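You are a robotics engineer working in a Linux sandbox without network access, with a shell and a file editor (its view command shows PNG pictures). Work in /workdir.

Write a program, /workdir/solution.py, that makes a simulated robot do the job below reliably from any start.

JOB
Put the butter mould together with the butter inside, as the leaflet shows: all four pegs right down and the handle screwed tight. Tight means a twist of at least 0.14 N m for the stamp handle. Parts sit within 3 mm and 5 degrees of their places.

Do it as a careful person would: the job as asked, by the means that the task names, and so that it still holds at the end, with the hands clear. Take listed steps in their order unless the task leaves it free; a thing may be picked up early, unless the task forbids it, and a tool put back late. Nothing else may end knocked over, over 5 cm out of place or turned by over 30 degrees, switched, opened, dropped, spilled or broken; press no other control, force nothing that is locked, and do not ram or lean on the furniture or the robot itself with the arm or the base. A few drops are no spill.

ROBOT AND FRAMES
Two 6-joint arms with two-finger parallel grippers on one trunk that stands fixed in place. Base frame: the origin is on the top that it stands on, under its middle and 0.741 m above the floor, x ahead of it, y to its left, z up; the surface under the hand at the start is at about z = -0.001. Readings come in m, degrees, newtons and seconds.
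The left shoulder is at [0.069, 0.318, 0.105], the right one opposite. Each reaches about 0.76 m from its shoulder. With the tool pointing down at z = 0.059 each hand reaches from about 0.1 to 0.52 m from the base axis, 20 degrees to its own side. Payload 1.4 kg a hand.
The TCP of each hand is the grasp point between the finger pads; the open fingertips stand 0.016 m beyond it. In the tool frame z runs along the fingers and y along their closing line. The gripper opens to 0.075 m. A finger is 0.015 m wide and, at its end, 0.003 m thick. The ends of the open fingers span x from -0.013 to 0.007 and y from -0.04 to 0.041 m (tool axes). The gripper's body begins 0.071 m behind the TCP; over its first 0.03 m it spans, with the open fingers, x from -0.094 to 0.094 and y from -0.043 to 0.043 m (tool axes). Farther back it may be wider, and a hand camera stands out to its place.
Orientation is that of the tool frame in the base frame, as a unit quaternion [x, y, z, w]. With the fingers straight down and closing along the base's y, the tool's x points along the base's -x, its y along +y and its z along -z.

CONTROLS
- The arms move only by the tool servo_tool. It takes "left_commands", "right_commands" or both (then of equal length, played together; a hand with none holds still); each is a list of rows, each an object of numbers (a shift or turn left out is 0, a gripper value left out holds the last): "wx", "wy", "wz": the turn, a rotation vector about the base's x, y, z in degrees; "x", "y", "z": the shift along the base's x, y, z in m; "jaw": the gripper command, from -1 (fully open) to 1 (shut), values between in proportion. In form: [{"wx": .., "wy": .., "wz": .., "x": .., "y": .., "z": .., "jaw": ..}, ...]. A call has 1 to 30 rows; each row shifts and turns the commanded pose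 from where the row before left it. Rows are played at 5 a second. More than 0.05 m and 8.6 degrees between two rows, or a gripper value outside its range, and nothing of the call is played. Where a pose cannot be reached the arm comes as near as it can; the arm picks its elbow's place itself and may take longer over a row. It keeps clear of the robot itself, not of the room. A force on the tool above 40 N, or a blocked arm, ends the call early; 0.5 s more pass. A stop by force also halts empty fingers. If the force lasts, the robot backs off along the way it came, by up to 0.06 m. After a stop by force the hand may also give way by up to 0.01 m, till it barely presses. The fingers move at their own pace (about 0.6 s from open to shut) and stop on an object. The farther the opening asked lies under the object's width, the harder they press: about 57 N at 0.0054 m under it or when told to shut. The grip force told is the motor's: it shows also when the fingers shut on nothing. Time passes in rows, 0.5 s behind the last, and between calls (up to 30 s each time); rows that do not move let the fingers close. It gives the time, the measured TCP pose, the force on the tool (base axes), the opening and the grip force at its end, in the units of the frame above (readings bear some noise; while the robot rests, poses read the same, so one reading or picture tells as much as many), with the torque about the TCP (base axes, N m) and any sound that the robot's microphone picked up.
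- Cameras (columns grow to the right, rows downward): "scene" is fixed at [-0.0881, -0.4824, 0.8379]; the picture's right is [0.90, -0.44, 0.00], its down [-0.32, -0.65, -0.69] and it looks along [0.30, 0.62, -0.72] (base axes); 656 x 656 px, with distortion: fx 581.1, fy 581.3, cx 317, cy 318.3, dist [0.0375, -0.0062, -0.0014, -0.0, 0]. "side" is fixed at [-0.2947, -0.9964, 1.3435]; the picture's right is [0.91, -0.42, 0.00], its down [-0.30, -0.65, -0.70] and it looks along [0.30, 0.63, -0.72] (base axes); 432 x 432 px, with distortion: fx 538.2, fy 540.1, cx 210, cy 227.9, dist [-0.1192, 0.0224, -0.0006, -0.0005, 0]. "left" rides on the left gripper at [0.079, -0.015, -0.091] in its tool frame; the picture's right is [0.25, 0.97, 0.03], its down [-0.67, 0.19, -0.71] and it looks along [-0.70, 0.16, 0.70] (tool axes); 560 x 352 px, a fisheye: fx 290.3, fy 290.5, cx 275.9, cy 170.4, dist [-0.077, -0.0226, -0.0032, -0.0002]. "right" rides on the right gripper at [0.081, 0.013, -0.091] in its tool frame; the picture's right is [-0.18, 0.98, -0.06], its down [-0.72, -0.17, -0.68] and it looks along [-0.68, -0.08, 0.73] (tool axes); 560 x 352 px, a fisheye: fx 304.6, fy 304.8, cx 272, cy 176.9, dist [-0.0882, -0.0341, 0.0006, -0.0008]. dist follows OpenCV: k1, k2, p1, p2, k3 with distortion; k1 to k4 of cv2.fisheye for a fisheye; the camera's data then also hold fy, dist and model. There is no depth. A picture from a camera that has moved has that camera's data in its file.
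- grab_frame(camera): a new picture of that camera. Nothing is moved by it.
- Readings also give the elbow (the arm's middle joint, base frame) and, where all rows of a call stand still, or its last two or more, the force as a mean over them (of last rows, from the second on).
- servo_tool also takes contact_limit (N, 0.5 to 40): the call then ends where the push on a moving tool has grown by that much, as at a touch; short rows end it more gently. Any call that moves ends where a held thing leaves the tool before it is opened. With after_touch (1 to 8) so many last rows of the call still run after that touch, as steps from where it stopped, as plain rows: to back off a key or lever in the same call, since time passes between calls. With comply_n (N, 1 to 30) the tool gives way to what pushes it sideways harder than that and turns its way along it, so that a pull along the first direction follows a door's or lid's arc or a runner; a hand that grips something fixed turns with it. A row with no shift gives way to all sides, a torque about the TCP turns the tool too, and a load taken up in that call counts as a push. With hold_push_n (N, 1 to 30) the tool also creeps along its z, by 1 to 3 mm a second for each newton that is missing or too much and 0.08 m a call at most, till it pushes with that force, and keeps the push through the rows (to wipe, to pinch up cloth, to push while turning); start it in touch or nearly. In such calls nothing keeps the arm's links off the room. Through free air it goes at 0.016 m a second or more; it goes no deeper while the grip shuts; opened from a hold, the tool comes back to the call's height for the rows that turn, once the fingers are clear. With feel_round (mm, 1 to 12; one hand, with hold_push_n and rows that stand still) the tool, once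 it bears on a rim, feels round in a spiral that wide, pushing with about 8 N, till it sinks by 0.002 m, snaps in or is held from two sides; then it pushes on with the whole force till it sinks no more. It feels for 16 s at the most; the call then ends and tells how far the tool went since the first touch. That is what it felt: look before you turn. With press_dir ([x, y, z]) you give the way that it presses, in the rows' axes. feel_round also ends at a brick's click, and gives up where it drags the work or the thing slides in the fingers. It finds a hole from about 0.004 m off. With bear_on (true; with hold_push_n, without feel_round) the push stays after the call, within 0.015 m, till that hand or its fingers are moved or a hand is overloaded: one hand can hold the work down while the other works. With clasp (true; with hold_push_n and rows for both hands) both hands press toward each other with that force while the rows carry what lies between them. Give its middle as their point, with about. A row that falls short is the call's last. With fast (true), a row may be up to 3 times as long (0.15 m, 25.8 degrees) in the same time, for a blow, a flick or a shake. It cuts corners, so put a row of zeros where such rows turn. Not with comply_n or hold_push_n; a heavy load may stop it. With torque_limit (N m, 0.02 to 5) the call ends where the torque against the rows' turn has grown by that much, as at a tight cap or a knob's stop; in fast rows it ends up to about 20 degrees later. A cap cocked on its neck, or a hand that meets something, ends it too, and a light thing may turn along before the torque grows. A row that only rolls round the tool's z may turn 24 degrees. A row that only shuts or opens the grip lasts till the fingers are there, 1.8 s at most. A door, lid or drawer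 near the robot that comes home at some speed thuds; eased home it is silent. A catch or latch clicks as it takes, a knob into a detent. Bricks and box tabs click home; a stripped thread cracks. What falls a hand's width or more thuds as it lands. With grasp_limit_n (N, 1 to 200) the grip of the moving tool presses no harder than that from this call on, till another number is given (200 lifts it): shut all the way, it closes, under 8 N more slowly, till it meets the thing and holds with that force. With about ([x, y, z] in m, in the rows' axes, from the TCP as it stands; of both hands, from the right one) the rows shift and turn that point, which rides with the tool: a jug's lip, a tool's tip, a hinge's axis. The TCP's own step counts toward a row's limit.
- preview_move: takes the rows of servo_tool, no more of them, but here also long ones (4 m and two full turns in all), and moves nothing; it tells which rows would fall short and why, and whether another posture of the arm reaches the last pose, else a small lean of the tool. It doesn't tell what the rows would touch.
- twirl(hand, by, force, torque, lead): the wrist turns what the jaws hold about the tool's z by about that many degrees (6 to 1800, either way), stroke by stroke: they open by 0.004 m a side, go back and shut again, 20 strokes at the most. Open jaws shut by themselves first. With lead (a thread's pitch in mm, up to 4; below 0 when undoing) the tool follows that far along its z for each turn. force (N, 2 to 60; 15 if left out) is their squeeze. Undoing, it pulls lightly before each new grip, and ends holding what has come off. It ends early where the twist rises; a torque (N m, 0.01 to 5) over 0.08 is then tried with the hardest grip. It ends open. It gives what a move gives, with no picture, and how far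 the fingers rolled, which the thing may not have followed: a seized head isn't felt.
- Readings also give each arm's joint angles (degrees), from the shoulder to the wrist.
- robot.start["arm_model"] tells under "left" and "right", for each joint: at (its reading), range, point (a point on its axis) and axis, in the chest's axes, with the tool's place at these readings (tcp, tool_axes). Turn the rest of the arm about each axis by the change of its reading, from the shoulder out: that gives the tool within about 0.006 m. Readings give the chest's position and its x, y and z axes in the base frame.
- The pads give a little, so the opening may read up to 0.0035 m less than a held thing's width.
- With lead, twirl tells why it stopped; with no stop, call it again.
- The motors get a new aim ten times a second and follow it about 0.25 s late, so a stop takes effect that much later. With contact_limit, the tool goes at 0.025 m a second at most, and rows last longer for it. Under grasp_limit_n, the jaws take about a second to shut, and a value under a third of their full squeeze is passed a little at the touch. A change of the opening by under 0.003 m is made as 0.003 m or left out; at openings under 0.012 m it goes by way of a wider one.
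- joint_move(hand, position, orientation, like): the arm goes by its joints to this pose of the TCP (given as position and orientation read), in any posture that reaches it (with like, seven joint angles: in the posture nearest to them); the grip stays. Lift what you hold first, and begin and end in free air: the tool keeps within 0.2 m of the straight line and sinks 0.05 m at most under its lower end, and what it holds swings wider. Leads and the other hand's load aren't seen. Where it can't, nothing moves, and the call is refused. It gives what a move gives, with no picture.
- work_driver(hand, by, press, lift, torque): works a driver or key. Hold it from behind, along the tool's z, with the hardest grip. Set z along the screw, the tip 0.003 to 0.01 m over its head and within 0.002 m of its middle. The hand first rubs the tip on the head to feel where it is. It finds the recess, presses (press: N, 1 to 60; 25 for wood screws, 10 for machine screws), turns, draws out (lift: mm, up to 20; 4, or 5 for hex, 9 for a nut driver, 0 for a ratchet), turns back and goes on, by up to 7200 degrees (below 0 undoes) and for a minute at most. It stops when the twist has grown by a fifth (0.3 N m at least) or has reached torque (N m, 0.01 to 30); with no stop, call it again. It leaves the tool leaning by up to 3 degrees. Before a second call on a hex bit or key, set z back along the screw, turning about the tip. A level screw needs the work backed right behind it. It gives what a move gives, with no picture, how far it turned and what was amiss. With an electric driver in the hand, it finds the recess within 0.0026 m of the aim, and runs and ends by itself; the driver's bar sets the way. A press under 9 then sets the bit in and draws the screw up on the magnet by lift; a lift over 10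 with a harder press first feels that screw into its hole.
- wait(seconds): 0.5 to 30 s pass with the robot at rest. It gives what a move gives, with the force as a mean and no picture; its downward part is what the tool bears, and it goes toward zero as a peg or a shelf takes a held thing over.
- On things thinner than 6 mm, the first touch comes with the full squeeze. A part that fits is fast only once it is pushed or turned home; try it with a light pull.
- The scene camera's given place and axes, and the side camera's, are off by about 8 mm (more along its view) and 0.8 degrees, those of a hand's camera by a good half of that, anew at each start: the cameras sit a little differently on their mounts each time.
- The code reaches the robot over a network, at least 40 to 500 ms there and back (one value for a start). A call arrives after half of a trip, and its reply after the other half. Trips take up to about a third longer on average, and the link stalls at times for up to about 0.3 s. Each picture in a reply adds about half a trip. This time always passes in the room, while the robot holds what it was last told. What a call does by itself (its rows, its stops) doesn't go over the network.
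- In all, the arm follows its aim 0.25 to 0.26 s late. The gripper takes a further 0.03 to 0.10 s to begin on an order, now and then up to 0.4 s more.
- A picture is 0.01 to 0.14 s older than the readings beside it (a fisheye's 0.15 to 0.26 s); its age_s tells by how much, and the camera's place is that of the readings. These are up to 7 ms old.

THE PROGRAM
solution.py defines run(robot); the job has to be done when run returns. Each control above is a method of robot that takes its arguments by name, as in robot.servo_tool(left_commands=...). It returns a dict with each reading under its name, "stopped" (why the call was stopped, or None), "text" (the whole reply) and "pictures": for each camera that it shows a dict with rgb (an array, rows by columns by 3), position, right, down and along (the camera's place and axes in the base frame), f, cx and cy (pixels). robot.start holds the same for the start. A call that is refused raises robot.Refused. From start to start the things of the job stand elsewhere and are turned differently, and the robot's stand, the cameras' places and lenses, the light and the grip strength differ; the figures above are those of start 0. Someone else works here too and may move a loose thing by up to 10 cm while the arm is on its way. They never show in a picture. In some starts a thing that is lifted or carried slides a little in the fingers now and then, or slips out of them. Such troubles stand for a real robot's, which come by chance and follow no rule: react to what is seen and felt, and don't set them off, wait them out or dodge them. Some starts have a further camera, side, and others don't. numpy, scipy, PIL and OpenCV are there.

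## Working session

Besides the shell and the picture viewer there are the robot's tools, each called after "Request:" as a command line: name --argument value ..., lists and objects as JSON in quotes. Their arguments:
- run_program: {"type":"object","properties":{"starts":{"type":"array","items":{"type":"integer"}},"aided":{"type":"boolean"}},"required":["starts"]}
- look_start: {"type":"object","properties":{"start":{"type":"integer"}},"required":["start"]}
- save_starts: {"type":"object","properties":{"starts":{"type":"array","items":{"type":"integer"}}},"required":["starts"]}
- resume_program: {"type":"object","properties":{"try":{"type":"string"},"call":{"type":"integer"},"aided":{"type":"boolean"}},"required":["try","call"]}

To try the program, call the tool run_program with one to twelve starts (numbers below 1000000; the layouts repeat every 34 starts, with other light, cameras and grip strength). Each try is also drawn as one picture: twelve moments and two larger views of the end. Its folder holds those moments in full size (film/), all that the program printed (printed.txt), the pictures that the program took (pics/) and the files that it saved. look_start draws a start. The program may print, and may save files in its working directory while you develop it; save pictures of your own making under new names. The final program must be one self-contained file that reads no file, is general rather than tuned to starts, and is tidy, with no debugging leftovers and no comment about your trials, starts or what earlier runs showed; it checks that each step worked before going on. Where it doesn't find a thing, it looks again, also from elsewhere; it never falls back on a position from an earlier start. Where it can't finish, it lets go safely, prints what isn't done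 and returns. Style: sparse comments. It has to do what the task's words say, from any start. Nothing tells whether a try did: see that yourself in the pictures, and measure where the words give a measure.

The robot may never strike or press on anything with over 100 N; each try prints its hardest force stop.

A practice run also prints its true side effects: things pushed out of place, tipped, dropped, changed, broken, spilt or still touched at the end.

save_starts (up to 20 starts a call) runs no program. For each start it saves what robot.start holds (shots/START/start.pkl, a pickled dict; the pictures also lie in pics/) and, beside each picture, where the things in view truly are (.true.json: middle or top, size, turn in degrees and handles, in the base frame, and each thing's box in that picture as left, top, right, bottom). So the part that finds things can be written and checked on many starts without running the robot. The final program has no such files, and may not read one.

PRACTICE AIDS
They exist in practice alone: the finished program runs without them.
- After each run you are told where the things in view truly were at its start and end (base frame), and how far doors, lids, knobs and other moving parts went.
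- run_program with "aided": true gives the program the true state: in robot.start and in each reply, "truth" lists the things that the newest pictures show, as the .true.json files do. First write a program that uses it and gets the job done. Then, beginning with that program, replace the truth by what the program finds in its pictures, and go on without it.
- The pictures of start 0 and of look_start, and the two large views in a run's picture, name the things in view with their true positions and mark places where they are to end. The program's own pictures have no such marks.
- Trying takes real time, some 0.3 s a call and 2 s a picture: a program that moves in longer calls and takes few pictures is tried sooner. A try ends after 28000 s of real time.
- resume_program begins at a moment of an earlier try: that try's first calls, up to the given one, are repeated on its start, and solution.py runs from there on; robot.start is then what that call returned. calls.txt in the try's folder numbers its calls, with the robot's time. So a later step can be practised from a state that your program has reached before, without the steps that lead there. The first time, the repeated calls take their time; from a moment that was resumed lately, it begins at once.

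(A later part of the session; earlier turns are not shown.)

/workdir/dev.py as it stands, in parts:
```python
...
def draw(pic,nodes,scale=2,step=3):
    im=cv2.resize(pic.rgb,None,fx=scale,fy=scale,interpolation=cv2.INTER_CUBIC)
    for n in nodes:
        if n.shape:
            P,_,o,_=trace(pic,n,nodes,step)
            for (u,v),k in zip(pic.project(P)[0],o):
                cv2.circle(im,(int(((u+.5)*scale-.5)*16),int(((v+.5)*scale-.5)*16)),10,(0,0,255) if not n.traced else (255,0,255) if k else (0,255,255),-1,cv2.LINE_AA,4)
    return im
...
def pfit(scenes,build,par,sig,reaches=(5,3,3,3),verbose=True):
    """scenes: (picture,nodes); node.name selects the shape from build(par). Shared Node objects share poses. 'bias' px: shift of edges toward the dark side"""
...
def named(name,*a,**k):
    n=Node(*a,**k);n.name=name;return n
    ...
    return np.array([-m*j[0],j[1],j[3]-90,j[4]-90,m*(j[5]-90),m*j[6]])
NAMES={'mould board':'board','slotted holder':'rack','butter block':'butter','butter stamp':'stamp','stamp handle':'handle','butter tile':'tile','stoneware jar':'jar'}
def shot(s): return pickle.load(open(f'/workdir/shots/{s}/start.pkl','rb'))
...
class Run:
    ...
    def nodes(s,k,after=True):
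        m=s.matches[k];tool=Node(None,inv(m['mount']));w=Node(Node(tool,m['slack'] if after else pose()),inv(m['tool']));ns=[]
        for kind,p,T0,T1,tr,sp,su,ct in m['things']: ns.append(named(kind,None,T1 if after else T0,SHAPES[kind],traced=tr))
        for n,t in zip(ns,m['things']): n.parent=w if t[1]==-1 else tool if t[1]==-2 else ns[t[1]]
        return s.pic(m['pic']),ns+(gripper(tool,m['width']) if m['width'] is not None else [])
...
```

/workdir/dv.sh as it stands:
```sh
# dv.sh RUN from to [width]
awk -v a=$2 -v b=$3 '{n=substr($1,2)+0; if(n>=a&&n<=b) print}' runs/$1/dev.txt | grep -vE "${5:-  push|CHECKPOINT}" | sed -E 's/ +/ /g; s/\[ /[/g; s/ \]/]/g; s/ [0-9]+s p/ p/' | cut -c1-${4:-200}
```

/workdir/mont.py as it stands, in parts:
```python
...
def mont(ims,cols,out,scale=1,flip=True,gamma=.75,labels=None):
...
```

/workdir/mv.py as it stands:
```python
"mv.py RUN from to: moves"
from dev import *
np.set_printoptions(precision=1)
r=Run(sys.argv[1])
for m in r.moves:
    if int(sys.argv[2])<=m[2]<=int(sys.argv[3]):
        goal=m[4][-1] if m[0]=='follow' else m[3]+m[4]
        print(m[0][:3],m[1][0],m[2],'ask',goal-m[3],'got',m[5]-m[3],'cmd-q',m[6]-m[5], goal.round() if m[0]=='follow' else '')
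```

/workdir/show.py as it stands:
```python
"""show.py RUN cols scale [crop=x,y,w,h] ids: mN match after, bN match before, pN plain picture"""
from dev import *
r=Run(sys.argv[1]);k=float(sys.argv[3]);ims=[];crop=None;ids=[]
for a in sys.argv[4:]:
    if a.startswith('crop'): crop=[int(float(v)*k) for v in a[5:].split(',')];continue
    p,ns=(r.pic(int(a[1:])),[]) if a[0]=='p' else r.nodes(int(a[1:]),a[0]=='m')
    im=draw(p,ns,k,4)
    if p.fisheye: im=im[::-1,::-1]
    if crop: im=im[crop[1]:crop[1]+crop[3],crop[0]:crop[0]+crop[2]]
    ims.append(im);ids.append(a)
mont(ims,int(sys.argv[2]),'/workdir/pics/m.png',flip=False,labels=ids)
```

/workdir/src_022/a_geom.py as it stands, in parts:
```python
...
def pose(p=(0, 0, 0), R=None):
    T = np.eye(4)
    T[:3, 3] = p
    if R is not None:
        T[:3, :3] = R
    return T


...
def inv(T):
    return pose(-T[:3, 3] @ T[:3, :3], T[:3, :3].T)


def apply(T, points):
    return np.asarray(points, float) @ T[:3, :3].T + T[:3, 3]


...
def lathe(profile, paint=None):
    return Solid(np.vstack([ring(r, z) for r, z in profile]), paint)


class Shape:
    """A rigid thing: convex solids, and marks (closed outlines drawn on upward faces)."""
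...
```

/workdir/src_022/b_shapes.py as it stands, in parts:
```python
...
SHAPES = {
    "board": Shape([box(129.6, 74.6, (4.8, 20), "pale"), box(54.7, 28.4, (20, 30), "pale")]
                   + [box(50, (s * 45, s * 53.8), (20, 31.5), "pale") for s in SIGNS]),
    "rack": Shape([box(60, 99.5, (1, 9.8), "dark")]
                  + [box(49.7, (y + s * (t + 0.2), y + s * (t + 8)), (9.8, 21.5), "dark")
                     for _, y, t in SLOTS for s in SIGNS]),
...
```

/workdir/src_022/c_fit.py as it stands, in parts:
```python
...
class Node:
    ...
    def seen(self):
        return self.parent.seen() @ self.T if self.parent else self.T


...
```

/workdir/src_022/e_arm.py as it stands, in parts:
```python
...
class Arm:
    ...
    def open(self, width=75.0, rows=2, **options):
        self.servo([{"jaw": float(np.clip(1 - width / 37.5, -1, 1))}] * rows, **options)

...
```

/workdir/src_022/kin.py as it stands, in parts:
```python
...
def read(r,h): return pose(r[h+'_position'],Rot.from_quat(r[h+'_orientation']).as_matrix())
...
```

```bash
cd /workdir && sh dv.sh 022_start4 105 125 190 | cut -c1-150; sed -n 101,107p runs/022_start4/calls.txt | cut -c1-250; echo; sh dv.sh 022_start28 112 160 190 | grep -v "so far: 1, the hardest at 40 N'\] None" | cut -c1-180
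```

```text
[105 p35 m175] LOST long side
[108 p36 m199] find long side False 0.05+0.69 [355.8 192.5 88.7] None err [-2.8 4.5 -36.7]
[110 p37 m223] find long side False 0.06+0.77 [355.8 192.5 88.7] None err [-2.8 4.5 -36.7]
[112 p38 m247] find long side False 0.05+0.66 [355.8 192.5 88.7] None err [-2.8 4.5 -36.7]
[114 p39 m253] find long side False -0.16+0.29 [355.8 192.5 88.7] None err [-2.8 4.5 -36.7]
[116 p40 m277] find long side False 0.06+0.76 [355.8 192.5 88.7] None err [-2.8 4.5 -36.7]
[120 p41 m301] find long side False 0.22+0.88 [355.8 192.5 88.7] None err [-2.8 4.5 -36.7]
[123 p42 m325] find long side False 0.12+0.69 [355.8 192.5 88.7] None err [-2.8 4.5 -36.7]
[125 p43 m325] find long side False 0.00+0.00 [355.8 192.5 88.7] None err [-2.8 4.5 -36.7]
101 329.7 s servo_tool
102 331.3 s servo_tool
103 334.2 s servo_tool
104 341.1 s servo_tool
105 343.8 s servo_tool
106 345.4 s servo_tool
107 349.3 s servo_tool

[116 p40 m183] look 0.88 slack [0. -0. 0.1 -0.3 0.1 0.] | board 0.86/259 [-0.5 -0.2 -0. 0. 0. -0.2] | long side 0.89/129 [0.1 0.9 0.7 0.4 0.1 0.4]
[116 p40 m183] RESULT long side True 0.89/129 [0.5 1. 0.7 0.4 0.1 0.4] true [-0.2 -36.2 52.] t0 err [-0.7 -0.3 -0.7]
[116 p40 m183] PLAN long side left tilt -0 cost 0.7 direct
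[118 p41 m184] look 0.80 slack [-0. 0.1 -1.4 0.5 0.2 -0.] | rack 0.67/311 [-0.6 -1.6 0. 0. -0. 0.1]
[118 p41 m184] part 0.93/119 err [2. -0.5 -0.2]
[120 p42 m185] look 0.80 slack [0.2 0.1 1.3 0.1 -0.2 -0.] | rack 0.70/277 [0.2 -0.1 -0. 0. 0. 0.]
[120 p42 m185] part 0.90/100 err [2.5 -0.9 -0.1]
[124 p42 m185] gripped 13.3 56.6 [1.2 0.2 -0.2 -0.2 0.7 0.8]
[126 p42 m185] SAYS servo_tool ['stopped in row 9 (left hand): the held thing left the tool; the commanded pose is now the measured one'] stopped in row 9 (left hand): the held thi
[126 p42 m185] LOST long side
[129 p43 m209] find long side True 0.89+0.90 [301.9 442.1 30.] left err [2.1 -1.1 -1.]
[131 p44 m233] find long side True 0.88+0.92 [301.6 442.4 30.] left err [2.4 -1.4 -1.]
[131 p44 m233] PLAN long side left tilt -15 cost 133.6 direct
[133 p45 m234] look 0.97 slack [-0.1 0.1 0. -0. -0. -0.] | long side 0.97/117 [-1.3 -0.2 1.5 -0. -0. -0.]
[133 p45 m234] part 0.97/117 err [0.6 -0.6 -0.8]
[135 p46 m235] look 0.96 slack [-0.2 -0.1 0.5 0.1 -0.2 -0.] | long side 0.96/118 [-0.1 -0.5 -0.1 0. 0.1 -0.]
[135 p46 m235] part 0.96/118 err [0.7 0.5 -0.3]
[137 p46 m235] SAYS servo_tool ['stops so far: 1, the hardest at 40 N', 'stopped in row 12 (left hand): the force on the tool passed its limit at 40 N (the readings are from after 
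[139 p46 m235] LOST long side
[141 p47 m259] find long side True 0.89+0.93 [303.6 441.8 29.7] left err [0.4 0.2 -0.7]
[143 p48 m283] find long side True 0.85+0.94 [302.7 441.1 30.5] left err [1.3 0.9 -1.5]
[143 p48 m283] PLAN long side left tilt -15 cost 133.1 direct
[145 p49 m284] look 0.97 slack [0. 0. 0. 0. 0. 0.] | long side 0.97/118 [0.4 0. 0.4 0. -0.1 0.]
[145 p49 m284] part 0.97/118 err [1. 0.5 -1.6]
[147 p50 m285] look 0.97 slack [-0.2 0. 0. -0. 0.1 -0.] | long side 0.97/127 [-0.1 -0.1 0. -0. -0. 0.]
[147 p50 m285] part 0.97/127 err [1. 0.6 -1.5]
[153 p50 m285] gripped 63.2 57.2 [0.1 -0.4 0.1 0.1 -0.1 0.4]
[154 p50 m285] MEET [-63.7 -16.7 68.5 -141.6 17.3 90.9] [-45.8 11.1 32.] [24.2 -0. 17.3]
[159 p51 m286] look 0.00 slack [0. 0. 0. 0. 0. 0.] | long side 0.97/123 [-0.7 -1.4 -0.1 0.3 0.1 -0.4]
```

```bash
cd /workdir && python show.py 022_start4 3 1 p36 p37 p38 && cp pics/m.png pics/m1.png && python show.py 022_start28 3 1 p43 m234 m235 && python -c "
import cv2,numpy as np
cv2.imwrite('pics/m.png',np.vstack([cv2.imread('pics/m1.png'),cv2.imread('pics/m.png')]))"
```

```text
(no output)
```

View /workdir/pics/m.png

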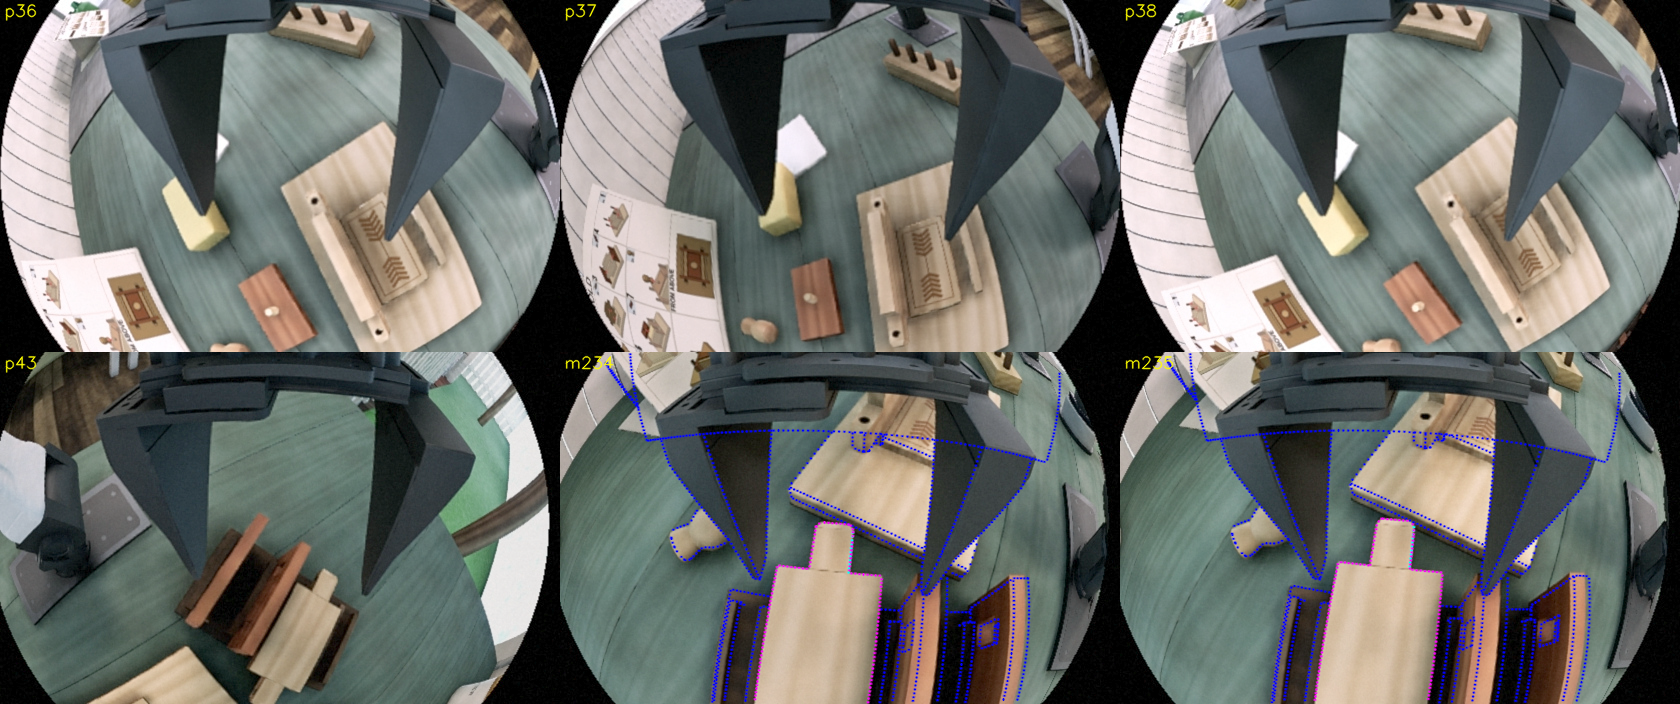

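```bash
cd /workdir && sh dv.sh 022_start28 159 250 190 | grep -v "so far: 1, the hardest at 40 N'\] None" | sed -E 's/slack \[[^]]*\]//; s/\[[-0-9., ]*,[^]]*\] //' | cut -c1-170 | head -48; cat src/h_search.py
```

```text
[159 p51 m286] look 0.00  | long side 0.97/123 [-0.7 -1.4 -0.1 0.3 0.1 -0.4]
[161 p52 m287] look 0.89  | long side 0.89/77 [2.3 5.9 2.4 0.3 3.4 0.8]
[161 p52 m287] part 0.89/77 err [-0.3 4.5 -1.3]
[163 p53 m288] look 0.87  | long side 0.87/100 [-2.2 -2.1 -1.8 0.2 -3. 0.3]
[163 p53 m288] part 0.87/100 err [-4.2 2.2 -3.]
[171 p53 m288] gripped 13.4 57.4 [-0.2 1.2 -3.3 0.9 -1. -0.2]
[176 p54 m289] look 0.85  | board 0.85/119 [1.3 0.9 0. -0. -0. -0.] | long side 0.84/105 [1.6 -0.2 0.5 -0.3 -0.7 0.1]
[178 p55 m290] look 0.83  | board 0.80/158 [-0.1 0.9 -0. -0. 0. 0.1] | long side 0.83/106 [-0.2 0.1 0. 0.2 0. -0.]
[182 p56 m291] look 0.82  | board 0.79/155 [-0.3 -0.7 -0. -0. -0. -0.] | long side 0.82/106 [0. -0.1 -0.1 -0. 0. -0.1]
[182 p56 m291] settled [1.3 0.4 18.4 4.6 0.9 0.2] true [0.3 35.2 70.] t4 err [-1.5 0.7 -0.3]
[190 p56 m291] settled [3.3 0.4 10.3 2.4 0.5 0.2] [0. 0. 0.]
[192 p57 m292] look 0.81  | board 0.86/167 [0. -0.4 -0. -0. 0. 0.] | long side 0.86/105 [0. 0.1 0. 0.2 0. -0.1]
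[192 p57 m292] pecked [4.9 -0.3 8.7 1.8 -0.2 0.7] [4.9 -1.4 0.] true [4.3 35.6 60.] t1 err [-0.6 0.2 -0.7]
[195 p58 m293] look 0.85  | board 0.84/155 [0.1 0.4 0. 0. -0. 0.] | long side 0.83/105 [-0.1 -0. -0. -0.1 0. 0.]
[195 p58 m293] settled [0.7 -1.4 16.2 1.6 1.1 0.3] true [0.3 35.2 67.] t1 err [-0.9 0.8 -1.2]
[203 p58 m293] settled [0.7 1.4 13.9 1.9 1. 0.4] [0. 0. 0.]
[205 p59 m294] look 0.85  | board 0.87/163 [0.2 0.5 -0. -0. -0. 0.1] | long side 0.86/106 [0.1 0.1 0. 0.1 -0.1 0.1]
[205 p59 m294] pecked [2.3 -2. 11. 1.3 0.3 0.4] [2.7 -1.2 0.] true [1.4 34.3 62.] t1 err [-1.1 0.4 -1.]
[210 p60 m295] look 0.81  | board 0.75/155 [-0.1 -0.4 0. 0. 0. -0.2] | long side 0.87/106 [0. -0.1 0. -0. -0. -0.1]
[210 p60 m295] settled [3.3 0.2 18.8 3.4 0.2 0.4] true [2.3 35.4 70.] t3 err [-1.1 0.5 -0.7]
[218 p60 m295] settled [3.3 -0.5 17.9 2.2 0.5 0.4] [0. 0. 0.]
[220 p61 m296] look 0.83  | board 0.81/155 [0.2 0.6 0. 0. 0. 0.2] | long side 0.86/105 [0.4 0.1 0.3 0. -0.6 0.1]
[220 p61 m296] pecked [3.1 -2.4 16.3 1.9 -0.1 0.2] [2.9 -1.1 0.] true [2.5 33.4 68.] t1 err [-0.6 0.2 -0.3]
[225 p62 m297] look 0.85  | board 0.81/156 [-0.3 -0.7 0. -0. -0. -0.2] | long side 0.90/104 [0. -0.1 -0.1 -0.1 0. -0.]
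[225 p62 m297] settled [4.8 0.2 19.3 3.8 0.5 0.5] true [4.4 34.6 70.] t3 err [-0.7 -0.2 -1.2]
[233 p62 m297] settled [0.4 -1. 8.1 2.1 1. 0.1] [0. 0. 0.]
[235 p63 m298] look 0.81  | board 0.84/187 [0.1 -0.3 -0. 0. -0. 0.1] | long side 0.89/104 [0.1 0.1 0.1 0. -0.1 0.]
[235 p63 m298] pecked [0.1 -0.5 2.8 1.5 1. 0.3] [0.2 -1.1 0.] true [-0.8 36.1 54.] t1 err [-1.4 0.7 -0.8]
[236 p63 m298] pushed [1.3 -0.5 1.4 1.5 0.5 0.3]
[241 p64 m299] look 0.83  | board 0.82/144 [0.5 -0. 0. 0. 0. -0.1] | long side 0.82/88 [-3.8 -0.9 -4. -0.2 0.5 0.]
[241 p64 m299] RESULT long side False 0.82/88 [0.7 -1. 2.7 -0.2 0.5 0.] true [4.2 36.6 52.] t0 err [3.2 0.9 -2.7]
[244 p65 m300] look 0.92  | board 0.94/169 [-1.5 0.4 -0. -0. -0. 0.1] | long side 0.87/123 [3.3 0.2 0.3 0.2 -0.1 0.1]
[244 p65 m300] RESULT long side False 0.87/123 [4. -0.8 3. 0. 0.4 0.1] true [4.2 36.6 52.] t0 err [-0.1 0.7 -3.]
[246 p66 m301] look 0.92  | board 0.97/228 [0.4 -1.8 -0. 0. 0. 0.] | long side 0.80/126 [1.4 0.9 3.1 -0. -1.1 -0.1]
[246 p66 m301] RESULT long side False 0.80/126 [5.5 0.1 6.2 -0. -0.7 0.1] true [4.2 36.6 52.] t0 err [-0.9 -0.1 -6.1]
[246 p66 m301] PLAN long side left tilt -0 cost 0.0 direct
[248 p67 m302] look 0.85  | board 0.83/219 [0.3 -0.5 0. 0. 0. -0.2]
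[248 p67 m302] part 0.82/110 err [-1.1 8.2 -6.8]
[250 p68 m303] look 0.84  | board 0.83/196 [-0.2 -0.2 0. -0. 0. 0.1]
[250 p68 m303] part 0.84/131 err [-1.6 3.6 -6.7]


# ---------------------------------------------------------------- finding things by colour and outline

# Mean and spread of (log red/green, log green/blue, log green), and how far each follows the table's tint.
PAINTS = {
    "table": ((-0.26, 0.18, 4.65), (0.06, 0.05, 0.4), 1.0),
    "pale": ((0.05, 0.31, 5.0), (0.07, 0.11, 0.4), 0.5),
    "red": ((0.34, 0.41, 4.2), (0.11, 0.14, 0.5), 0.4),
    "dark": ((0.15, 0.25, 3.45), (0.1, 0.14, 0.5), 0.4),
    "white": ((-0.02, 0.06, 5.35), (0.05, 0.06, 0.25), 0.4),
    "black": ((-0.05, -0.02, 3.9), (0.07, 0.09, 0.6), 0.4),
}


def paint_shares(view):
    """For each pixel, how likely each paint is."""
    if view.paints is None:
        red, green, blue = np.log(view.picture.smooth + 12).transpose(2, 0, 1)
        tint = np.dstack([red - green, green - blue, green])
        grid = np.mgrid[0:720:12, -700:700:12, 0:1].reshape(3, 1, -1).T
        samples, inside = view.picture.sample(tint, apply(inv(view.eye()), grid))
        samples = samples[inside & (samples[..., 0] < -0.1) & (samples[..., 1] > -0.02) & (samples[..., 2] > 3.9)]
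        cast = np.median(samples, 0) - PAINTS["table"][0] if len(samples) > 20 else np.zeros(3)
        odds = np.dstack([(1 + norm((tint - mean - follows * cast) / spread) ** 2 / 8) ** -5.5 / np.prod(spread)
                          for mean, spread, follows in PAINTS.values()])
        share = dict(zip(PAINTS, (odds / odds.sum(-1, keepdims=True)).transpose(2, 0, 1)))
        share["brown"] = share["pale"] + share["red"]
        darker = (cv2.morphologyEx(blue, cv2.MORPH_CLOSE, np.ones((61, 61))) - blue - 0.1) * 4
        share["print"] = (share["brown"] + share["dark"]) * darker.clip(0, 1)
        share["paper"] = (share["white"] + share["pale"]) * (1 - darker.clip(0, 1))
        view.paints = {paint: values.astype(np.float16) for paint, values in share.items()}
    return view.paints


def fill(image, corners, value):
    cv2.fillConvexPoly(image, cv2.convexHull((corners * 8).clip(-3e4, 3e4).astype(np.int32)), value, shift=3)


def unexplained(view, things, paints):
    """The shares of some paints, less what these things and the arms account for."""
    picture, back = view.picture, inv(view.eye())
    masks = np.ones((len(paints),) + picture.rgb.shape[:2], np.uint8)
    for thing in things:
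        for solid in thing.shape.solids:
            points = np.vstack([solid.points, solid.points[solid.ends].mean(1)])
            pixels, inside = picture.project(apply(back @ thing.world(), points))
            for mask, paint in zip(masks[1:], paints[1:]):
                if inside.any() and (paint == solid.paint or thing.kind == "leaflet"):
                    fill(mask, pixels, 0)
    for arm, q, width in view.postures:
        if arm is not view.arm:
            centres, radii = arm.balls(q[None], width)
            for centre, radius in zip(apply(back, centres[0]), radii):
                pixel, inside = picture.project(centre)
                for mask in masks[1:] if inside else ():
                    cv2.circle(mask, pixel.astype(int).tolist(), int(picture.f * radius / norm(centre)), 0, -1)
    for node in gripper(Node(None, inv(view.mount())), view.width)[1:] if view.arm else ():
        for solid, mask in itertools.product(node.shape.solids, masks):
            fill(mask, picture.project(apply(node.seen(), solid.points))[0], 0)
    masks = cv2.erode(np.dstack(masks), np.ones((5, 5), np.uint8))
    return np.dstack([paint_shares(view)[paint] for paint in paints]).astype(np.float32) * masks


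def proposals(view, family, others, spots, yaws, tile=150):
    """Slides the painted silhouette of a family over tiles of the table. Gives (score, move), the best first."""
    solids = [(apply(t.world(), s.points), s.paint) for t in family for s in t.shape.solids]
    points = np.vstack([p for p, _ in solids])
    middle = (points.min(0) + points.max(0)) / 2
    radius = norm(points - middle).max()
    centres = np.array([p.mean(0) for p, _ in solids])
    prints = [(apply(family[0].T, corners), "print") for corners in PRINTS if family[0].kind == "leaflet"]
    paints = ["table"] + sorted({paint for _, paint in solids + prints})
    shares, eye, pitch = unexplained(view, others, paints), view.eye(), max(radius / 24, 2.5)
    found = []
    for spot in np.c_[spots, np.full(len(spots), middle[2])]:
        above = eye[:3, 3] - spot
        if above[2] < max(0.3 * norm(above), points[:, 2].max() - middle[2] + 25):
            continue
        half = int(min(radius * norm(above) / above[2], 1.6 * radius) / pitch) + 4
        span = np.arange(-half - int(tile / 2 / pitch) - 1, half + int(tile / 2 / pitch) + 2) * pitch
        plane = np.dstack([*np.meshgrid(span, span), np.zeros((len(span),) * 2)]) + spot
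        patch, inside = view.picture.sample(shares, apply(inv(eye), plane))
        patch *= inside[..., None]
        if (patch[half:-half, half:-half, 1:].sum(-1) > 0.5).sum() < 12:
            continue
        for yaw in yaws:
            turned = turn(Z * yaw) @ pose(-middle)
            label = np.zeros((2 * half + 1,) * 2, np.uint8)
            order = np.argsort(2 * centres[:, 2] - norm(apply(turned, centres) - above))
            for p, paint in [solids[i] for i in order] + prints:
                p = apply(turned, p)
                shadow = above[:2] + (p - above)[:, :2] * above[2] / (above[2] - p[:, 2:])
                fill(label, shadow / pitch + half, paints.index(paint))
            body = label > 0
            rim = (cv2.dilate(label, np.ones((7, 7), np.uint8)) > 0) & ~body
            body, rim = body / body.sum(), rim / (rim.sum() + 1)
            template = np.dstack([0.2 * rim - body] + [body * (0.3 + 0.7 * (label == k)) - rim for k in range(1, len(paints))])
            if prints:
                paper, printed = [(label == k) / ((label == k).sum() + 1) for k in (1, 2)]
                template = np.dstack([template[..., 0], 0.5 * paper - 0.3 * printed - 0.1 * rim, 0.8 * (printed - paper)])
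            _, score, _, (u, v) = cv2.minMaxLoc(cv2.matchTemplate(patch, template.astype(np.float32), cv2.TM_CCORR))
            found.append((score, pose(spot + (span[u + half], span[v + half], 0)) @ turned))
    return sorted(found, key=lambda item: -item[0])
```

```bash
cd /workdir && sh dv.sh 022_start28 250 310 190 CHECKP | grep -v "so far: 1, the hardest at 40 N'\] None" | sed -E 's/slack \[[^]]*\]//; s/\[[-0-9., ]*,[^]]*\] //' | grep -vE " part " | cut -c1-150 | head -36; python mv.py 022_start28 235 241 | cut -c1-220
```

```text
[250 p68 m303] look 0.84  | board 0.83/196 [-0.2 -0.2 0. -0. 0. 0.1]
[253 p68 m303] gripped 13.3 57.0 [-0. 0.3 0.6 -0.3 0.2 -0.3]
[254 p68 m303] push [-0.2 -0.8 -4.2 0.1 0.2 0.] [0. 0.3 0.5 -0.7 0. 0.] [-0.8, 3.9, 9.3]
[254 p68 m303] pushed [2.3 -0.6 6.3 -0.4 0.1 -0.2]
[259 p69 m304] look 0.86  | board 0.83/194 [-0.5 1.7 -0. -0. -0. -0.3] | long side 0.90/126 [-1.1 0.3 -1.6 0.9 1.3 0.2]
[259 p69 m304] RESULT long side False 0.90/126 [1.1 -0.4 5. 0.9 1.3 0.2] true [4.3 35.6 52.] t0 err [2.5 -0.1 -5.]
[261 p70 m305] look 0.87  | board 0.93/256 [0.8 0.9 -0. -0. 0. 0.3] | long side 0.74/133 [3.2 -0.2 -2.4 0.1 -1.3 -0.2]
[261 p70 m305] RESULT long side False 0.74/133 [4.2 -0.6 2.5 0.9 0. -0.] true [4.3 35.6 52.] t0 err [0.1 0. -2.5]
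[263 p71 m306] look 0.88  | board 0.95/202 [-0.2 -0.4 0. -0. -0. 0.1] | long side 0.81/136 [0.4 -0.6 -0.1 -0.7 0. 0.1]
[263 p71 m306] RESULT long side False 0.81/136 [4.5 -1.2 2.4 0.2 0. 0.1] true [4.3 35.6 52.] t0 err [-0.3 0.2 -2.4]
[263 p71 m306] PLAN long side left tilt -0 cost 0.0 direct
[265 p72 m307] look 0.88  | board 0.91/219 [-0.2 -0.3 -0. 0. -0. -0.4]
[267 p73 m308] look 0.88  | board 0.91/194 [-0.2 -0. -0. -0. -0. 0.]
[271 p73 m308] gripped 13.3 57.0 [-0.5 -0.1 1. 0.1 -0. 0.3]
[272 p73 m308] push [-1.1 -1.1 -4.1 -0. 0.1 -0.4] [-0.3 0. 0.7 -0.7 0. 0.] [2.6, 4.9, 6.4]
[272 p73 m308] pushed [3.2 -1.3 6.2 0.1 -0. 0.5]
[277 p74 m309] look 0.87  | board 0.83/197 [-0.1 0.9 0. -0. 0. -0.1] | long side 0.90/125 [-2.8 0.8 -0.9 1.2 1.2 0.5]
[277 p74 m309] RESULT long side False 0.90/125 [0.4 -0.5 5.4 1.2 1.2 0.5] true [3.2 36.5 52.] t0 err [2.1 1. -5.4]
[279 p75 m310] look 0.90  | board 0.96/170 [0.8 -0.3 -0. -0. 0. 0.2] | long side 0.79/126 [3.1 -0.7 -2.3 -1.4 -0.8 -0.4]
[279 p75 m310] RESULT long side False 0.79/126 [3.4 -1.2 3.1 -0.2 0.4 0.2] true [3.2 36.5 52.] t0 err [-0.4 0.9 -3.1]
[281 p76 m311] look 0.90  | board 0.94/166 [0.3 0.8 -0. -0. 0. 0.2] | long side 0.86/130 [0.2 0.5 -0.2 0.7 -0.3 0.2]
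[281 p76 m311] RESULT long side False 0.86/130 [3.6 -0.7 2.9 0.5 0. 0.4] true [3.2 36.5 52.] t0 err [-0.4 0.8 -2.9]
[281 p76 m311] PLAN long side left tilt -0 cost 0.0 direct
[283 p77 m312] look 0.83  | board 0.85/221 [-0.5 -2.9 -0. 0. 0. -0.2]
[285 p78 m313] look 0.82  | board 0.85/195 [-0.3 -0. -0. -0. 0. -0.1]
[289 p78 m313] gripped 13.3 56.9 [0.1 -0.5 -0. -0.1 0.1 -0.]
[290 p78 m313] push [-0.2 -1.1 -4.3 0.1 0. -0.1] [-0.3 0.2 0.6 -0.8 0. 0.] [0.6, 3.1, 7.6]
[290 p78 m313] pushed [2.9 0.1 6.2 -0.1 0. 0.2]
[295 p79 m314] look 0.87  | board 0.88/194 [-0.2 -0.3 0. 0. 0. 0.1] | long side 0.83/127 [1.7 0.9 -0.8 0.4 -1.4 0.2]
[295 p79 m314] RESULT long side False 0.83/127 [4.6 0.9 5.6 0.4 -1.4 0.2] true [3.2 36.5 52.] t0 err [-0.6 -0.8 -5.6]
[297 p80 m315] look 0.86  | board 0.92/209 [0.9 1.7 0. -0. 0. 0.1] | long side 0.80/104 [0.3 -1.1 -1.4 -0.1 0.8 -0.]
[297 p80 m315] RESULT long side False 0.80/104 [5. -0.2 4.2 0.3 -0.6 0.2] true [3.2 36.5 52.] t0 err [-1.5 0.2 -4.2]
[299 p81 m316] look 0.89  | board 0.92/151 [-0.4 0. -0. -0. -0. -0.1] | long side 0.83/111 [-0.6 -0.5 1.1 -0.9 -0.1 0.1]
[299 p81 m316] RESULT long side False 0.83/111 [4.4 -0.8 5.3 -0.6 -0.7 0.3] true [3.2 36.5 52.] t0 err [-0.8 0.3 -5.3]
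[299 p81 m316] PLAN long side left tilt -0 cost 0.0 direct
[301 p82 m317] look 0.85  | board 0.83/162 [-0.2 -1.2 -0. 0. -0. -0.]
fol r 236 ask [ 0.6 -1.3  3.9 -4.  -1.5 -0.1] got [ 0.  -0.1  0.7 -1.1  0.  -0.1] cmd-q [ 1.2 -2.5  3.9 -4.2 -2.3 -0. ] [ 65.  35. -12. -62.  13.  14.]
ste r 237 ask [0. 0. 0. 0. 0. 0.] got [-0.   0.3 -1.5  0.9  0.5  0. ] cmd-q [ 0.2 -0.6  1.3 -1.4 -0.4 -0. ] 
fol r 239 ask [-0.2 -0.3 -9.   9.4  0.1  0.1] got [ -0.9   0.7 -11.8  10.8   0.6   0.7] cmd-q [ 0.2 -2.   1.8 -0.6 -0.5  0.1] [ 64.  36. -26. -48.  15.  14.]
```

```bash
cd /workdir && sh dv.sh 022_start19 340 470 190 CHECKP | sed -E 's/slack \[[^]]*\]//; s/\[[-0-9., ]*,[^]]*\] //; s/\| board ([0-9./]*) \[[^]]*\]/b\1/' | grep -vE " part | peg |butter|soft" | cut -c1-170 | tail -42
```

```text
[366 p89 m228] settled [-0.1 -0.5 31.1 1.4 0.6 2.1] [0. 0. 0.]
[368 p90 m229] pecked [-0.8 1.1 22.5 4.8 1.2 2.1] [-0.4 2.3 0.] true [75.7 35.4 90.] t4 err [1.2 0.3 -0.3]
[369 p90 m229] push [-0.8 0.1 -1.4 -0.1 0.1 0.1] [0. 0. 0.3 0. 0. 0.] [3.6, 0.0, 2.3]
[370 p90 m229] push [-0. 0.3 -0.6 0. 0.2 0.1] [0. 0. 0.3 0. 0. 0.] [2.4, 0.7, 1.3]
[371 p90 m229] push [0.2 0.4 -2.3 -0. 0.3 0.1] [0. 0.3 0.3 -0.3 0. 0.] [3.4, 0.5, 3.7]
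[371 p90 m229] pushed [-0.4 -0.2 -0.2 -0.3 -0. -0.1]
[378 p92 m231] CREEP [-0.7 -0.8 -2. -0.3] ['[', '-0.5'] ['[-0.5', '36.1'] ['[-62.1', '-0.3'] ['[61.1', '0.3']
[387 p94 m233] gripped 49.8 4.6 [-0.5 -0. 1.2 -0.1 -0. -0.4]
[395 p97 m236] settled [-0.9 -0.2 57.1 0.9 -0.4 -0.3] true [-1. -0.1 110.] t2 err [0. 0.5 0.9]
[403 p97 m236] settled [0.1 -0.3 57.4 0.9 -0.3 -0.1] [0. 0. 0.]
[405 p98 m237] pecked [0.2 1.4 42.5 5.3 -0.6 -0.3] [0.4 2.2 0.] true [0. 0. 96.] t6 err [0. 0.6 1.6]
[407 p99 m238] hover [-1. 3.1 30.3 0.7 -0.5 -0.2] true [-1.3 3.9 84.] t3 err [-0.1 1.1 1.7]
[410 p100 m239] hover [-1.8 0.1 30.2 0.3 -0.5 -1.2] true [-1.1 0.9 84.] t3 err [0.9 1. 1.8]
[412 p100 m239] hovered [-1.1 0.3 31.3 0.1 -0.4 -0.6]
[419 p102 m241] PLAN stamp left tilt -0 cost 1.0 direct
[421 p103 m242] look 0.94  | stamp 0.94/135 [-0.6 0.9 0.9 0. 0. 0.3]
[423 p104 m243] look 0.96  | stamp 0.96/139 [-0.2 0.3 0.1 0. -0. 0.1]
[428 p104 m243] gripped 10.2 52.1 [-0.1 0.2 0.3 -0.1 -0.4 -0.3]
[431 p105 m244] look 0.95  b0.96/154 | stamp 0.94/148 [0. -0.4 0.1 -0.1 0. 0.3]
[433 p106 m245] look 0.93  b0.96/163 | stamp 0.91/147 [-0. -0.1 -0.2 -0.2 -0.2 0.1]
[435 p107 m246] look 0.93  b0.95/167 | stamp 0.94/148 [0.1 0. 0.1 -0. 0.1 -0.]
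[435 p107 m246] settled [-0.2 -0.7 12.1 0.9 -0.2 -0.3] true [0. 0. 101.] t1 err [0.3 1. -1.2]
[436 p107 m246] settled [-0.2 -0.6 13.9 0.4 -0.2 -0.2] [0. 0. 0.]
[438 p108 m247] look 0.95  b0.95/187 | stamp 0.88/90 [-0.1 0.4 0.1 0.4 0.1 0.]
[438 p108 m247] pecked [-0.2 0.8 3. 4. -0.2 -0.4] [0.1 1.3 0.] true [0. 0. 92.] t4 err [0.2 0.3 -1.1]
[439 p108 m247] push [0.6 0.6 -2.3 0.1 0. -0.2] [0. 0. 0. -0.4 0. 0.] [4.3, -1.2, 2.6]
[439 p108 m247] pushed [-0.7 0.6 -0.2 -0.1 0.1 0.2]
[444 p109 m248] look 0.95  b0.95/158 | stamp 0.95/92 [-0.7 -0.1 0.8 -0.4 0. 0.3]
[444 p109 m248] RESULT stamp True 0.95/92 [-1.4 1. 0.8 -0.4 0. 0.3] true [-1.1 1.9 90.] t0 err [0.2 0.8 -1.]
[444 p109 m248] PLAN handle left tilt -40 cost 2.3 direct
[446 p110 m249] look 0.87  | handle 0.87/71 [-0.1 -0.2 -0.7 -0. -0.5 0.3]
[448 p111 m250] look 0.79  | handle 0.79/74 [0.7 0.1 -0. 0.1 0.1 -0.3]
[453 p111 m250] gripped 32.0 51.7 [0.7 -0.4 1. -0. -0.3 0.2]
[457 p112 m251] look 0.95  b0.95/145 | handle 0.88/48 [0.2 -0.3 3. -0.1 0. -0.]
[459 p113 m252] look 0.93  b0.97/140 | handle 0.92/46 [0.2 -0.1 0.1 -0.1 -0.3 0.]
[461 p114 m253] look 0.94  b0.96/130 | handle 0.90/47 [-0. 0. -0. 0. 0. -0.]
[461 p114 m253] settled [1.5 -0.3 7.7 -0.6 -0.2 2.] true [-0.1 2. 130.] t0 err [-0.6 0.7 -3.4]
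[462 p114 m253] settled [-0.3 0.2 8.7 -1.2 0.3 1.9] [0. 0. 0.]
[464 p115 m254] look 0.96  b0.96/121 | handle 0.90/48 [0.1 -0. -0.1 0. 0. 0.]
[464 p115 m254] pecked [1.5 -1.2 4.3 0.1 -3.2 3.1] [1.8 -2.4 0.] true [-0.9 -1.1 126.] t1 err [-0.3 0.2 -4.]
[467 p116 m255] look 0.92  b0.96/135 | handle 0.88/48 [0. -0. 0. -0. -0. 0.]
[467 p116 m255] settled [2.3 -1.1 7.4 -0.6 0.2 2.7] true [-2.1 1.9 129.] t3 err [-1.4 0.7 -4.1]
```

```bash
cd /workdir && sed -n 1,58p src/b_shapes.py | cut -c1-170; cat src/c_fit.py; for d in runs/0{18,19,22}*; do awk -v d=${d#runs/} '/PLAN handle/{on=1; s=$9;n=0} on&&/settled.*err/&&n++==0{e=$0; sub(/.*err/,"",e)} /CHECKPOINT screw/{on=0} END{if(e) printf "%s %s %s; ", d,s,e}' $d/dev.txt; done | sed -E 's/ +/ /g; s/_start/_/g'
```

```text
# ---------------------------------------------------------------- the things' shapes

def finger(side):
    def section(z, back, inner, outer):
        return [(x, side * y, z) for x in (5.7, back) for y in (inner, outer)]

    kink = section(-11.1, -29.7, 0.92, 7.62)
    return Shape([Solid(section(15.15, 5.5, -0.6, 2.7) + section(12.95, -7.5, -0.47, 3.11) + kink),
                  Solid(kink + section(-48.5, -64.4, 3.1, 23.2) + section(-64, -78.7, 4.0, 23.2))])


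def tenon(side):
    return Solid([(side * x, y, z) for x, cut in ((55, 0), (84.3, 0), (89, 2.3))
                  for y in (cut - 6.9, 6.9 - cut) for z in (20.2 + cut, 43.9 - cut)], "pale")


def pat(x, y, z, r):
    corner = unit(np.array([v for v in itertools.product((0, 1.0), repeat=3) if max(v)])) * r + (x - r, y - r, z - r)
    return Solid(np.vstack([corner * s + Z * z for s in itertools.product(SIGNS, repeat=3)]), "pale")


def page(x, up, wide, high):
    """Corners of a rectangle on the leaflet."""
    return apply(pose((0, -96, 3), rot(X * 62.1)), [(x + a * wide, up + b * high, 0) for a in SIGNS for b in SIGNS])


SIGNS = (-1, 1)
FINGERS = {side: finger(side) for side in SIGNS}
PAD = np.array([-3.0, 0, 6])
PALM = Shape([box((-94, 8), 66, (-110, -61))])
STAND = Shape([lathe([(52, 0), (52, 38), (34, 80)]), Solid(np.vstack([ring(28, 70), ring(36, 600, -190)]))]
              + [Solid(pat(48, 122, 48, 47).points + (60, s * 300, -19)) for s in SIGNS])
PLATES = ("long side", "end piece")
SLOTS = (("end piece", -78, 6), ("end piece", -26, 6), ("long side", 26, 7), ("long side", 78, 7))
SHAPES = {
    "board": Shape([box(129.6, 74.6, (4.8, 20), "pale"), box(54.7, 28.4, (20, 30), "pale")]
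                   + [box(50, (s * 45, s * 53.8), (20, 31.5), "pale") for s in SIGNS]),
    "rack": Shape([box(60, 99.5, (1, 9.8), "dark")]
                  + [box(49.7, (y + s * (t + 0.2), y + s * (t + 8)), (9.8, 21.5), "dark")
                     for _, y, t in SLOTS for s in SIGNS]),
    "peg holder": Shape([box(90, 25, (1, 35.7), "pale")]),
    "long side": Shape([box(55, 6.9, (0.2, 63.8), "pale"), tenon(1), tenon(-1)],
                       [ring(3.5, 43.9, s * 75.6) for s in SIGNS]),
    "end piece": Shape([box(62, 6, z, "red") for z in ((0.2, 19.3), (45, 64))]
                       + [box(x, 6, (19.3, 45), "red") for x in (28.7, (44.3, 62), (-62, -44.3))]),
    "peg": Shape([lathe([(6.9, 30), (6.9, 64.9), (4.9, 68)], "dark"), lathe([(1.9, 0), (3.3, 5), (3.3, 30)], "dark")]),
    "butter": Shape([pat(51.9, 26, 22, 5.5)]),
    "stamp": Shape([box(53.5, 27.8, (0.5, 14.7), "red"), lathe([(5.9, 14.7), (5.9, 27.3), (4.5, 31.8)], "pale")]),
    "handle": Shape([lathe([(13.9, 0), (13.8, 3), (10.9, 17.6)], "pale"),
                     lathe([(10.9, 17.6), (16.3, 27.7), (17.1, 37.3), (15.1, 46), (9, 50.4)], "pale")]),
    "tile": Shape([box(70, 42, (1, 8), "white")]),
    "leaflet": Shape([Solid(np.vstack([page(0, 151.5, 210, 151.5) + Y * y for y in (0, 3)]), "paper")]),
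    "jar": Shape([lathe([(55.5, 0), (55.5, 121)], "paper"), lathe([(57, 121), (57, 137)], "brown")]),
}
PRINTS = [page(*picture) for picture in ((-152, 220, 32, 16), (-52, 222, 28, 22), (48, 218, 32, 20), (-150, 122, 34, 22),
                                         (-52, 132, 28, 22), (45, 112, 32, 14), (-100, 50, 38, 26), (101, 48, 58, 34))]


# ---------------------------------------------------------------- fitting shapes to pictures

class Node:
    """A frame in a tree that hangs from the camera. A fit may move it within its spread (mm and degrees)."""

    def __init__(self, parent, T, shape=None, spread=None, margin=0.0, traced=True):
        self.parent, self.T, self.prior = parent, T.copy(), T.copy()
        self.shape, self.margin, self.traced = shape, margin, traced
        self.spread = None if spread is None else np.maximum(np.resize(np.repeat(spread, 6 // len(spread)), 6), 1e-3)
        self.support = self.count = 0

    def chain(self):
        return (self.parent.chain() if self.parent else []) + [self]

    def seen(self):
        return self.parent.seen() @ self.T if self.parent else self.T


def unhidden(points, nodes, owner):
    free = np.ones(len(points), bool)
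    for other in nodes:
        if other.shape and other is not owner and free.any():
            back = inv(other.seen())
            free[free] = ~other.shape.hides(back[:3, 3], apply(back, points[free]), other.margin - 0.1)
    return free


def trace(picture, node, nodes, step=4.0):
    """The visible edge points of a node in the camera's axes."""
    T = node.seen()
    points, normals, outline, edge = node.shape.edges(inv(T)[:3, 3], step / picture.f)
    points, normals = apply(T, points), normals @ T[:3, :3].T
    keep = picture.project(points)[1]
    keep[keep] = unhidden(points[keep] - 0.6 * unit(points[keep]), nodes, node)
    return points[keep], normals[keep], outline[keep], edge[keep]


def find_edges(picture, points, normals, reach, count=4):
    """The strongest steps in colour across each edge point: offsets in pixels, and weights."""
    rays = unit(points)
    pitch = 0.5 if reach < 6 else 1.0
    across = np.arange(-reach - 2, reach + 2.1, pitch)
    lines = rays[:, None] + across[:, None] * normals[:, None] / picture.f
    along = np.cross(rays, normals)[:, None] * 1.5 / picture.f
    (before, _), (level, inside), (after, _) = [picture.sample(picture.smooth, lines + k * along) for k in (-1, 0, 1)]
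    level = (before + level + after) / 3
    slope = norm(np.gradient(level, pitch, axis=1))
    a, b, c = slope[:, :-2], slope[:, 1:-1], slope[:, 2:]
    peak = (b > a) & (b >= c) & inside[:, :-2] & inside[:, 2:]
    place = across[1:-1] + pitch * 0.5 * (a - c) / np.minimum(a - 2 * b + c, -1e-6) * peak
    contrast = ((slope - norm(after - before) / 3).clip(0) / (level.mean(-1) + 30))[:, 1:-1] * peak
    weight = contrast ** 2 / (contrast ** 2 + 0.06 ** 2) * (0.6 + contrast.clip(0, 0.4))
    best = np.argsort(-weight, 1)[:, :count]
    return np.take_along_axis(place, best, 1), np.take_along_axis(weight, best, 1)


def fit(picture, nodes, reaches=(10, 5, 3), step=4.0):
    """Moves the nodes until their edges lie on the picture's. Each node is left with its share of edges found."""
    free = [n for n in nodes if n.spread is not None]
    traced = [n for n in nodes if n.shape and n.traced]
    stiffness = np.concatenate([n.spread for n in free]) ** -2.0
    for reach in reaches:
        parts = [trace(picture, n, nodes, step) for n in traced]
        owner = np.concatenate([np.full(len(p[0]), i) for i, p in enumerate(parts)])
        points, normals, outline, edge = [np.concatenate(a) for a in zip(*parts)]
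        if len(points) < 5:
            return
        places, weights = find_edges(picture, points, normals, reach)
        weights *= np.where(outline, 1, 0.6)[:, None]
        pull = normals * (picture.f / norm(points))[:, None]
        J = np.zeros((len(points), 6 * len(free)))
        for k, node in enumerate(free):
            rows = np.isin(owner, [i for i, n in enumerate(traced) if node in n.chain()])
            T = node.seen()
            J[rows, 6 * k:6 * k + 3] = pull[rows] @ T[:3, :3]
            J[rows, 6 * k + 3:6 * k + 6] = np.cross(points[rows] - T[:3, 3], pull[rows]) @ T[:3, :3] * RAD
        home = np.concatenate([offset(n.T, n.prior) for n in free])
        d = np.zeros(len(home))
        for width in np.geomspace(reach / 2, max(reach / 6, 0.7), 8):
            miss = places - (J @ d)[:, None]
            share = weights * np.exp(-0.5 * (miss / width) ** 2)
            share /= share.sum(1, keepdims=True) + 0.15
            trust = share.sum(1) / (1 + width ** 2)
            aim = (share * places).sum(1) / (share.sum(1) + 1e-9)
            H = J.T @ (J * trust[:, None]) + np.diag(stiffness)
            d = np.linalg.solve(H, J.T @ (trust * aim) + stiffness * home)
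        scatter = np.linalg.inv(H)
        for k, node in enumerate(free):
            node.T = node.T @ twist(d[6 * k:6 * k + 6])
            node.scatter = scatter[6 * k:6 * k + 6, 6 * k:6 * k + 6]
    found = (weights * (np.abs(miss) < 1.3)).max(1) > 0.2
    for i, node in enumerate(traced):
        rows = (owner == i) & outline
        node.count = int(rows.sum())
        node.support = found[rows].sum() / (node.count + 1)
        rows = owner == i  #DEV
        node.dbg = (points[rows], normals[rows], edge[rows], aim[rows], share.sum(1)[rows], (J @ d)[rows], found[rows])  #DEV
018_13 -45 [-0.5 1. -3.1]; 018_15 -40 [-0.1 -1. -3.3]; 018_16 -40 [ 0.3 0.3 -2.6]; 018_22 -45 [-1.1 -0.3 -2.3]; 018_30 -40 [-0.5 -0. -3.8]; 018_33 70 [-0.7 -0.7 0.3]; 019_1 -60 [ 6.3 -1.3 -2.1]; 019_17 90 [-0.8 1.8 0.8]; 019_2 75 [-1.6 -1.5 0.8]; 019_20 65 [-1.9 -2. 1.5]; 019_24 -35 [-0.5 0.2 -3.9]; 019_26 -50 [-1.7 0.5 -3.3]; 019_3 -35 [ 1.7 0.5 -0. ]; 019_4 -40 [ 1.3 0.9 -4.4]; 019_8 80 [-0.4 -0.8 0.6]; 022_0 -40 [ 0.7 -0.3 -2.7]; 022_14 -0 [ 0. 1. -2.]; 022_17 -45 [ 0.1 -0.8 -3.4]; 022_19 -40 [-0.6 0.7 -3.4]; 022_21 -40 [-0.6 1. -4.2]; 022_25 -65 [ 0.7 0.2 -3.7]; 022_27 -35 [ 0.4 0.2 -0.9]; 022_32 70 [0.3 0.2 0.1]; 022_7 -45 [ 1.2 -1.4 -3.2]; 
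```

```bash
cd /workdir && grep -n -A6 "^def lathe\|^def ring" src/a_geom.py; cat > t50.py <<'E'
from dev import *
import re
np.set_printoptions(precision=2)
scenes=[]
for d in sorted(glob.glob('runs/022*')+glob.glob('runs/019*')):
    txt=open(d+'/dev.txt').read()
    if 'CHECKPOINT screw' not in txt: continue
    r=Run(d[5:]);t0=txt[txt.index('PLAN handle'):]
    ks=[int(k) for k in re.findall(r'm(\d+)\] (?:settled.*t[01] err|RESULT handle)',t0)][:2]+[int(k) for k in re.findall(r'm(\d+)\] stroke',t0)][::5]+[int(k) for k in re.findall(r'm(\d+)\] CREEP',t0)][:2]
    for k in ks:
        M=r.matches[k]
        if M['doubt'] is None: continue
        T=r.pics[M['pic']]['truth'];h=[u for u in T if u['name']=='stamp handle'];b=[u for u in T if u['name']=='mould board']
        if not h or not b or h[0]['tilt']>1: continue
        pic,ns=r.nodes(k);g=lambda n:[x for x in ns if getattr(x,'name','')==n][0]
        H,B=g('handle'),g('board');E=inv(B.seen())@H.seen();c=apply(E,25.5*Z)
        if [t for t in M['things'] if t[0]=='board'][0][7]<50: continue
        z=(h[0]['centre'][2]-b[0]['centre'][2])*1000+15-25.5
        N=named('handle',B,pose((c[0],c[1],z)),SHAPES['handle'],spread=(1,1,.25,.5,.5,.01))
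        for n in ns: n.traced=False
        scenes.append((pic,[n for n in ns if n is not H]+[N]))
    print(d,len(scenes),h[0]['size'],end='; ')
pickle.dump(len(scenes),open('/tmp/n','wb'))
def build(p): return {'handle':Shape([lathe([(p['r0'],p['z0']),(p['r1'],3),(p['r2'],p['z2'])],'pale'),lathe([(p['r2'],p['z2']),(p['r3'],27.7),(p['r4'],37.3),(p['r5'],46),(p['r6'],p['z6'])],'pale')])}
par=dict(r0=13.9,z0=0,r1=13.8,r2=10.9,z2=17.6,r3=16.3,r4=17.1,r5=15.1,r6=9,z6=50.4)
pfit(scenes,build,par,{'bias':.001,'r1':.01,'r0':.3})
mont([draw(*scenes[i],2,3)[::-1,::-1][150:550,350:750] for i in range(0,len(scenes),len(scenes)//8)][:8],4,'/workdir/pics/m.png',flip=False)
E
python t50.py | cut -c1-400 | tail -6
```

```text
113:def ring(radius, z, x=0, count=24):
114-    a = np.arange(count) * 2 * np.pi / count
115-    return np.c_[x + radius * np.cos(a), radius * np.sin(a), np.full(count, z)]
116-
117-
118:def lathe(profile, paint=None):
119-    return Solid(np.vstack([ring(r, z) for r, z in profile]), paint)
120-
121-
122-class Shape:
123-    """A rigid thing: convex solids, and marks (closed outlines drawn on upward faces)."""
124-
runs/019_start1 6 [0.034, 0.034, 0.051]; runs/019_start17 11 [0.034, 0.034, 0.051]; runs/019_start2 16 [0.034, 0.034, 0.051]; runs/019_start20 21 [0.034, 0.034, 0.051]; runs/019_start24 28 [0.034, 0.034, 0.051]; runs/019_start26 35 [0.034, 0.034, 0.051]; runs/019_start3 42 [0.034, 0.034, 0.051]; runs/019_start4 49 [0.034, 0.034, 0.051]; runs/019_start8 54 [0.034, 0.034, 0.051]; Traceback (most recent call last):
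  File "/workdir/t50.py", line 22, in <module>
    print(d,len(scenes),h[0]['size'],end='; ')
                        ~^^^
IndexError: list index out of range
```

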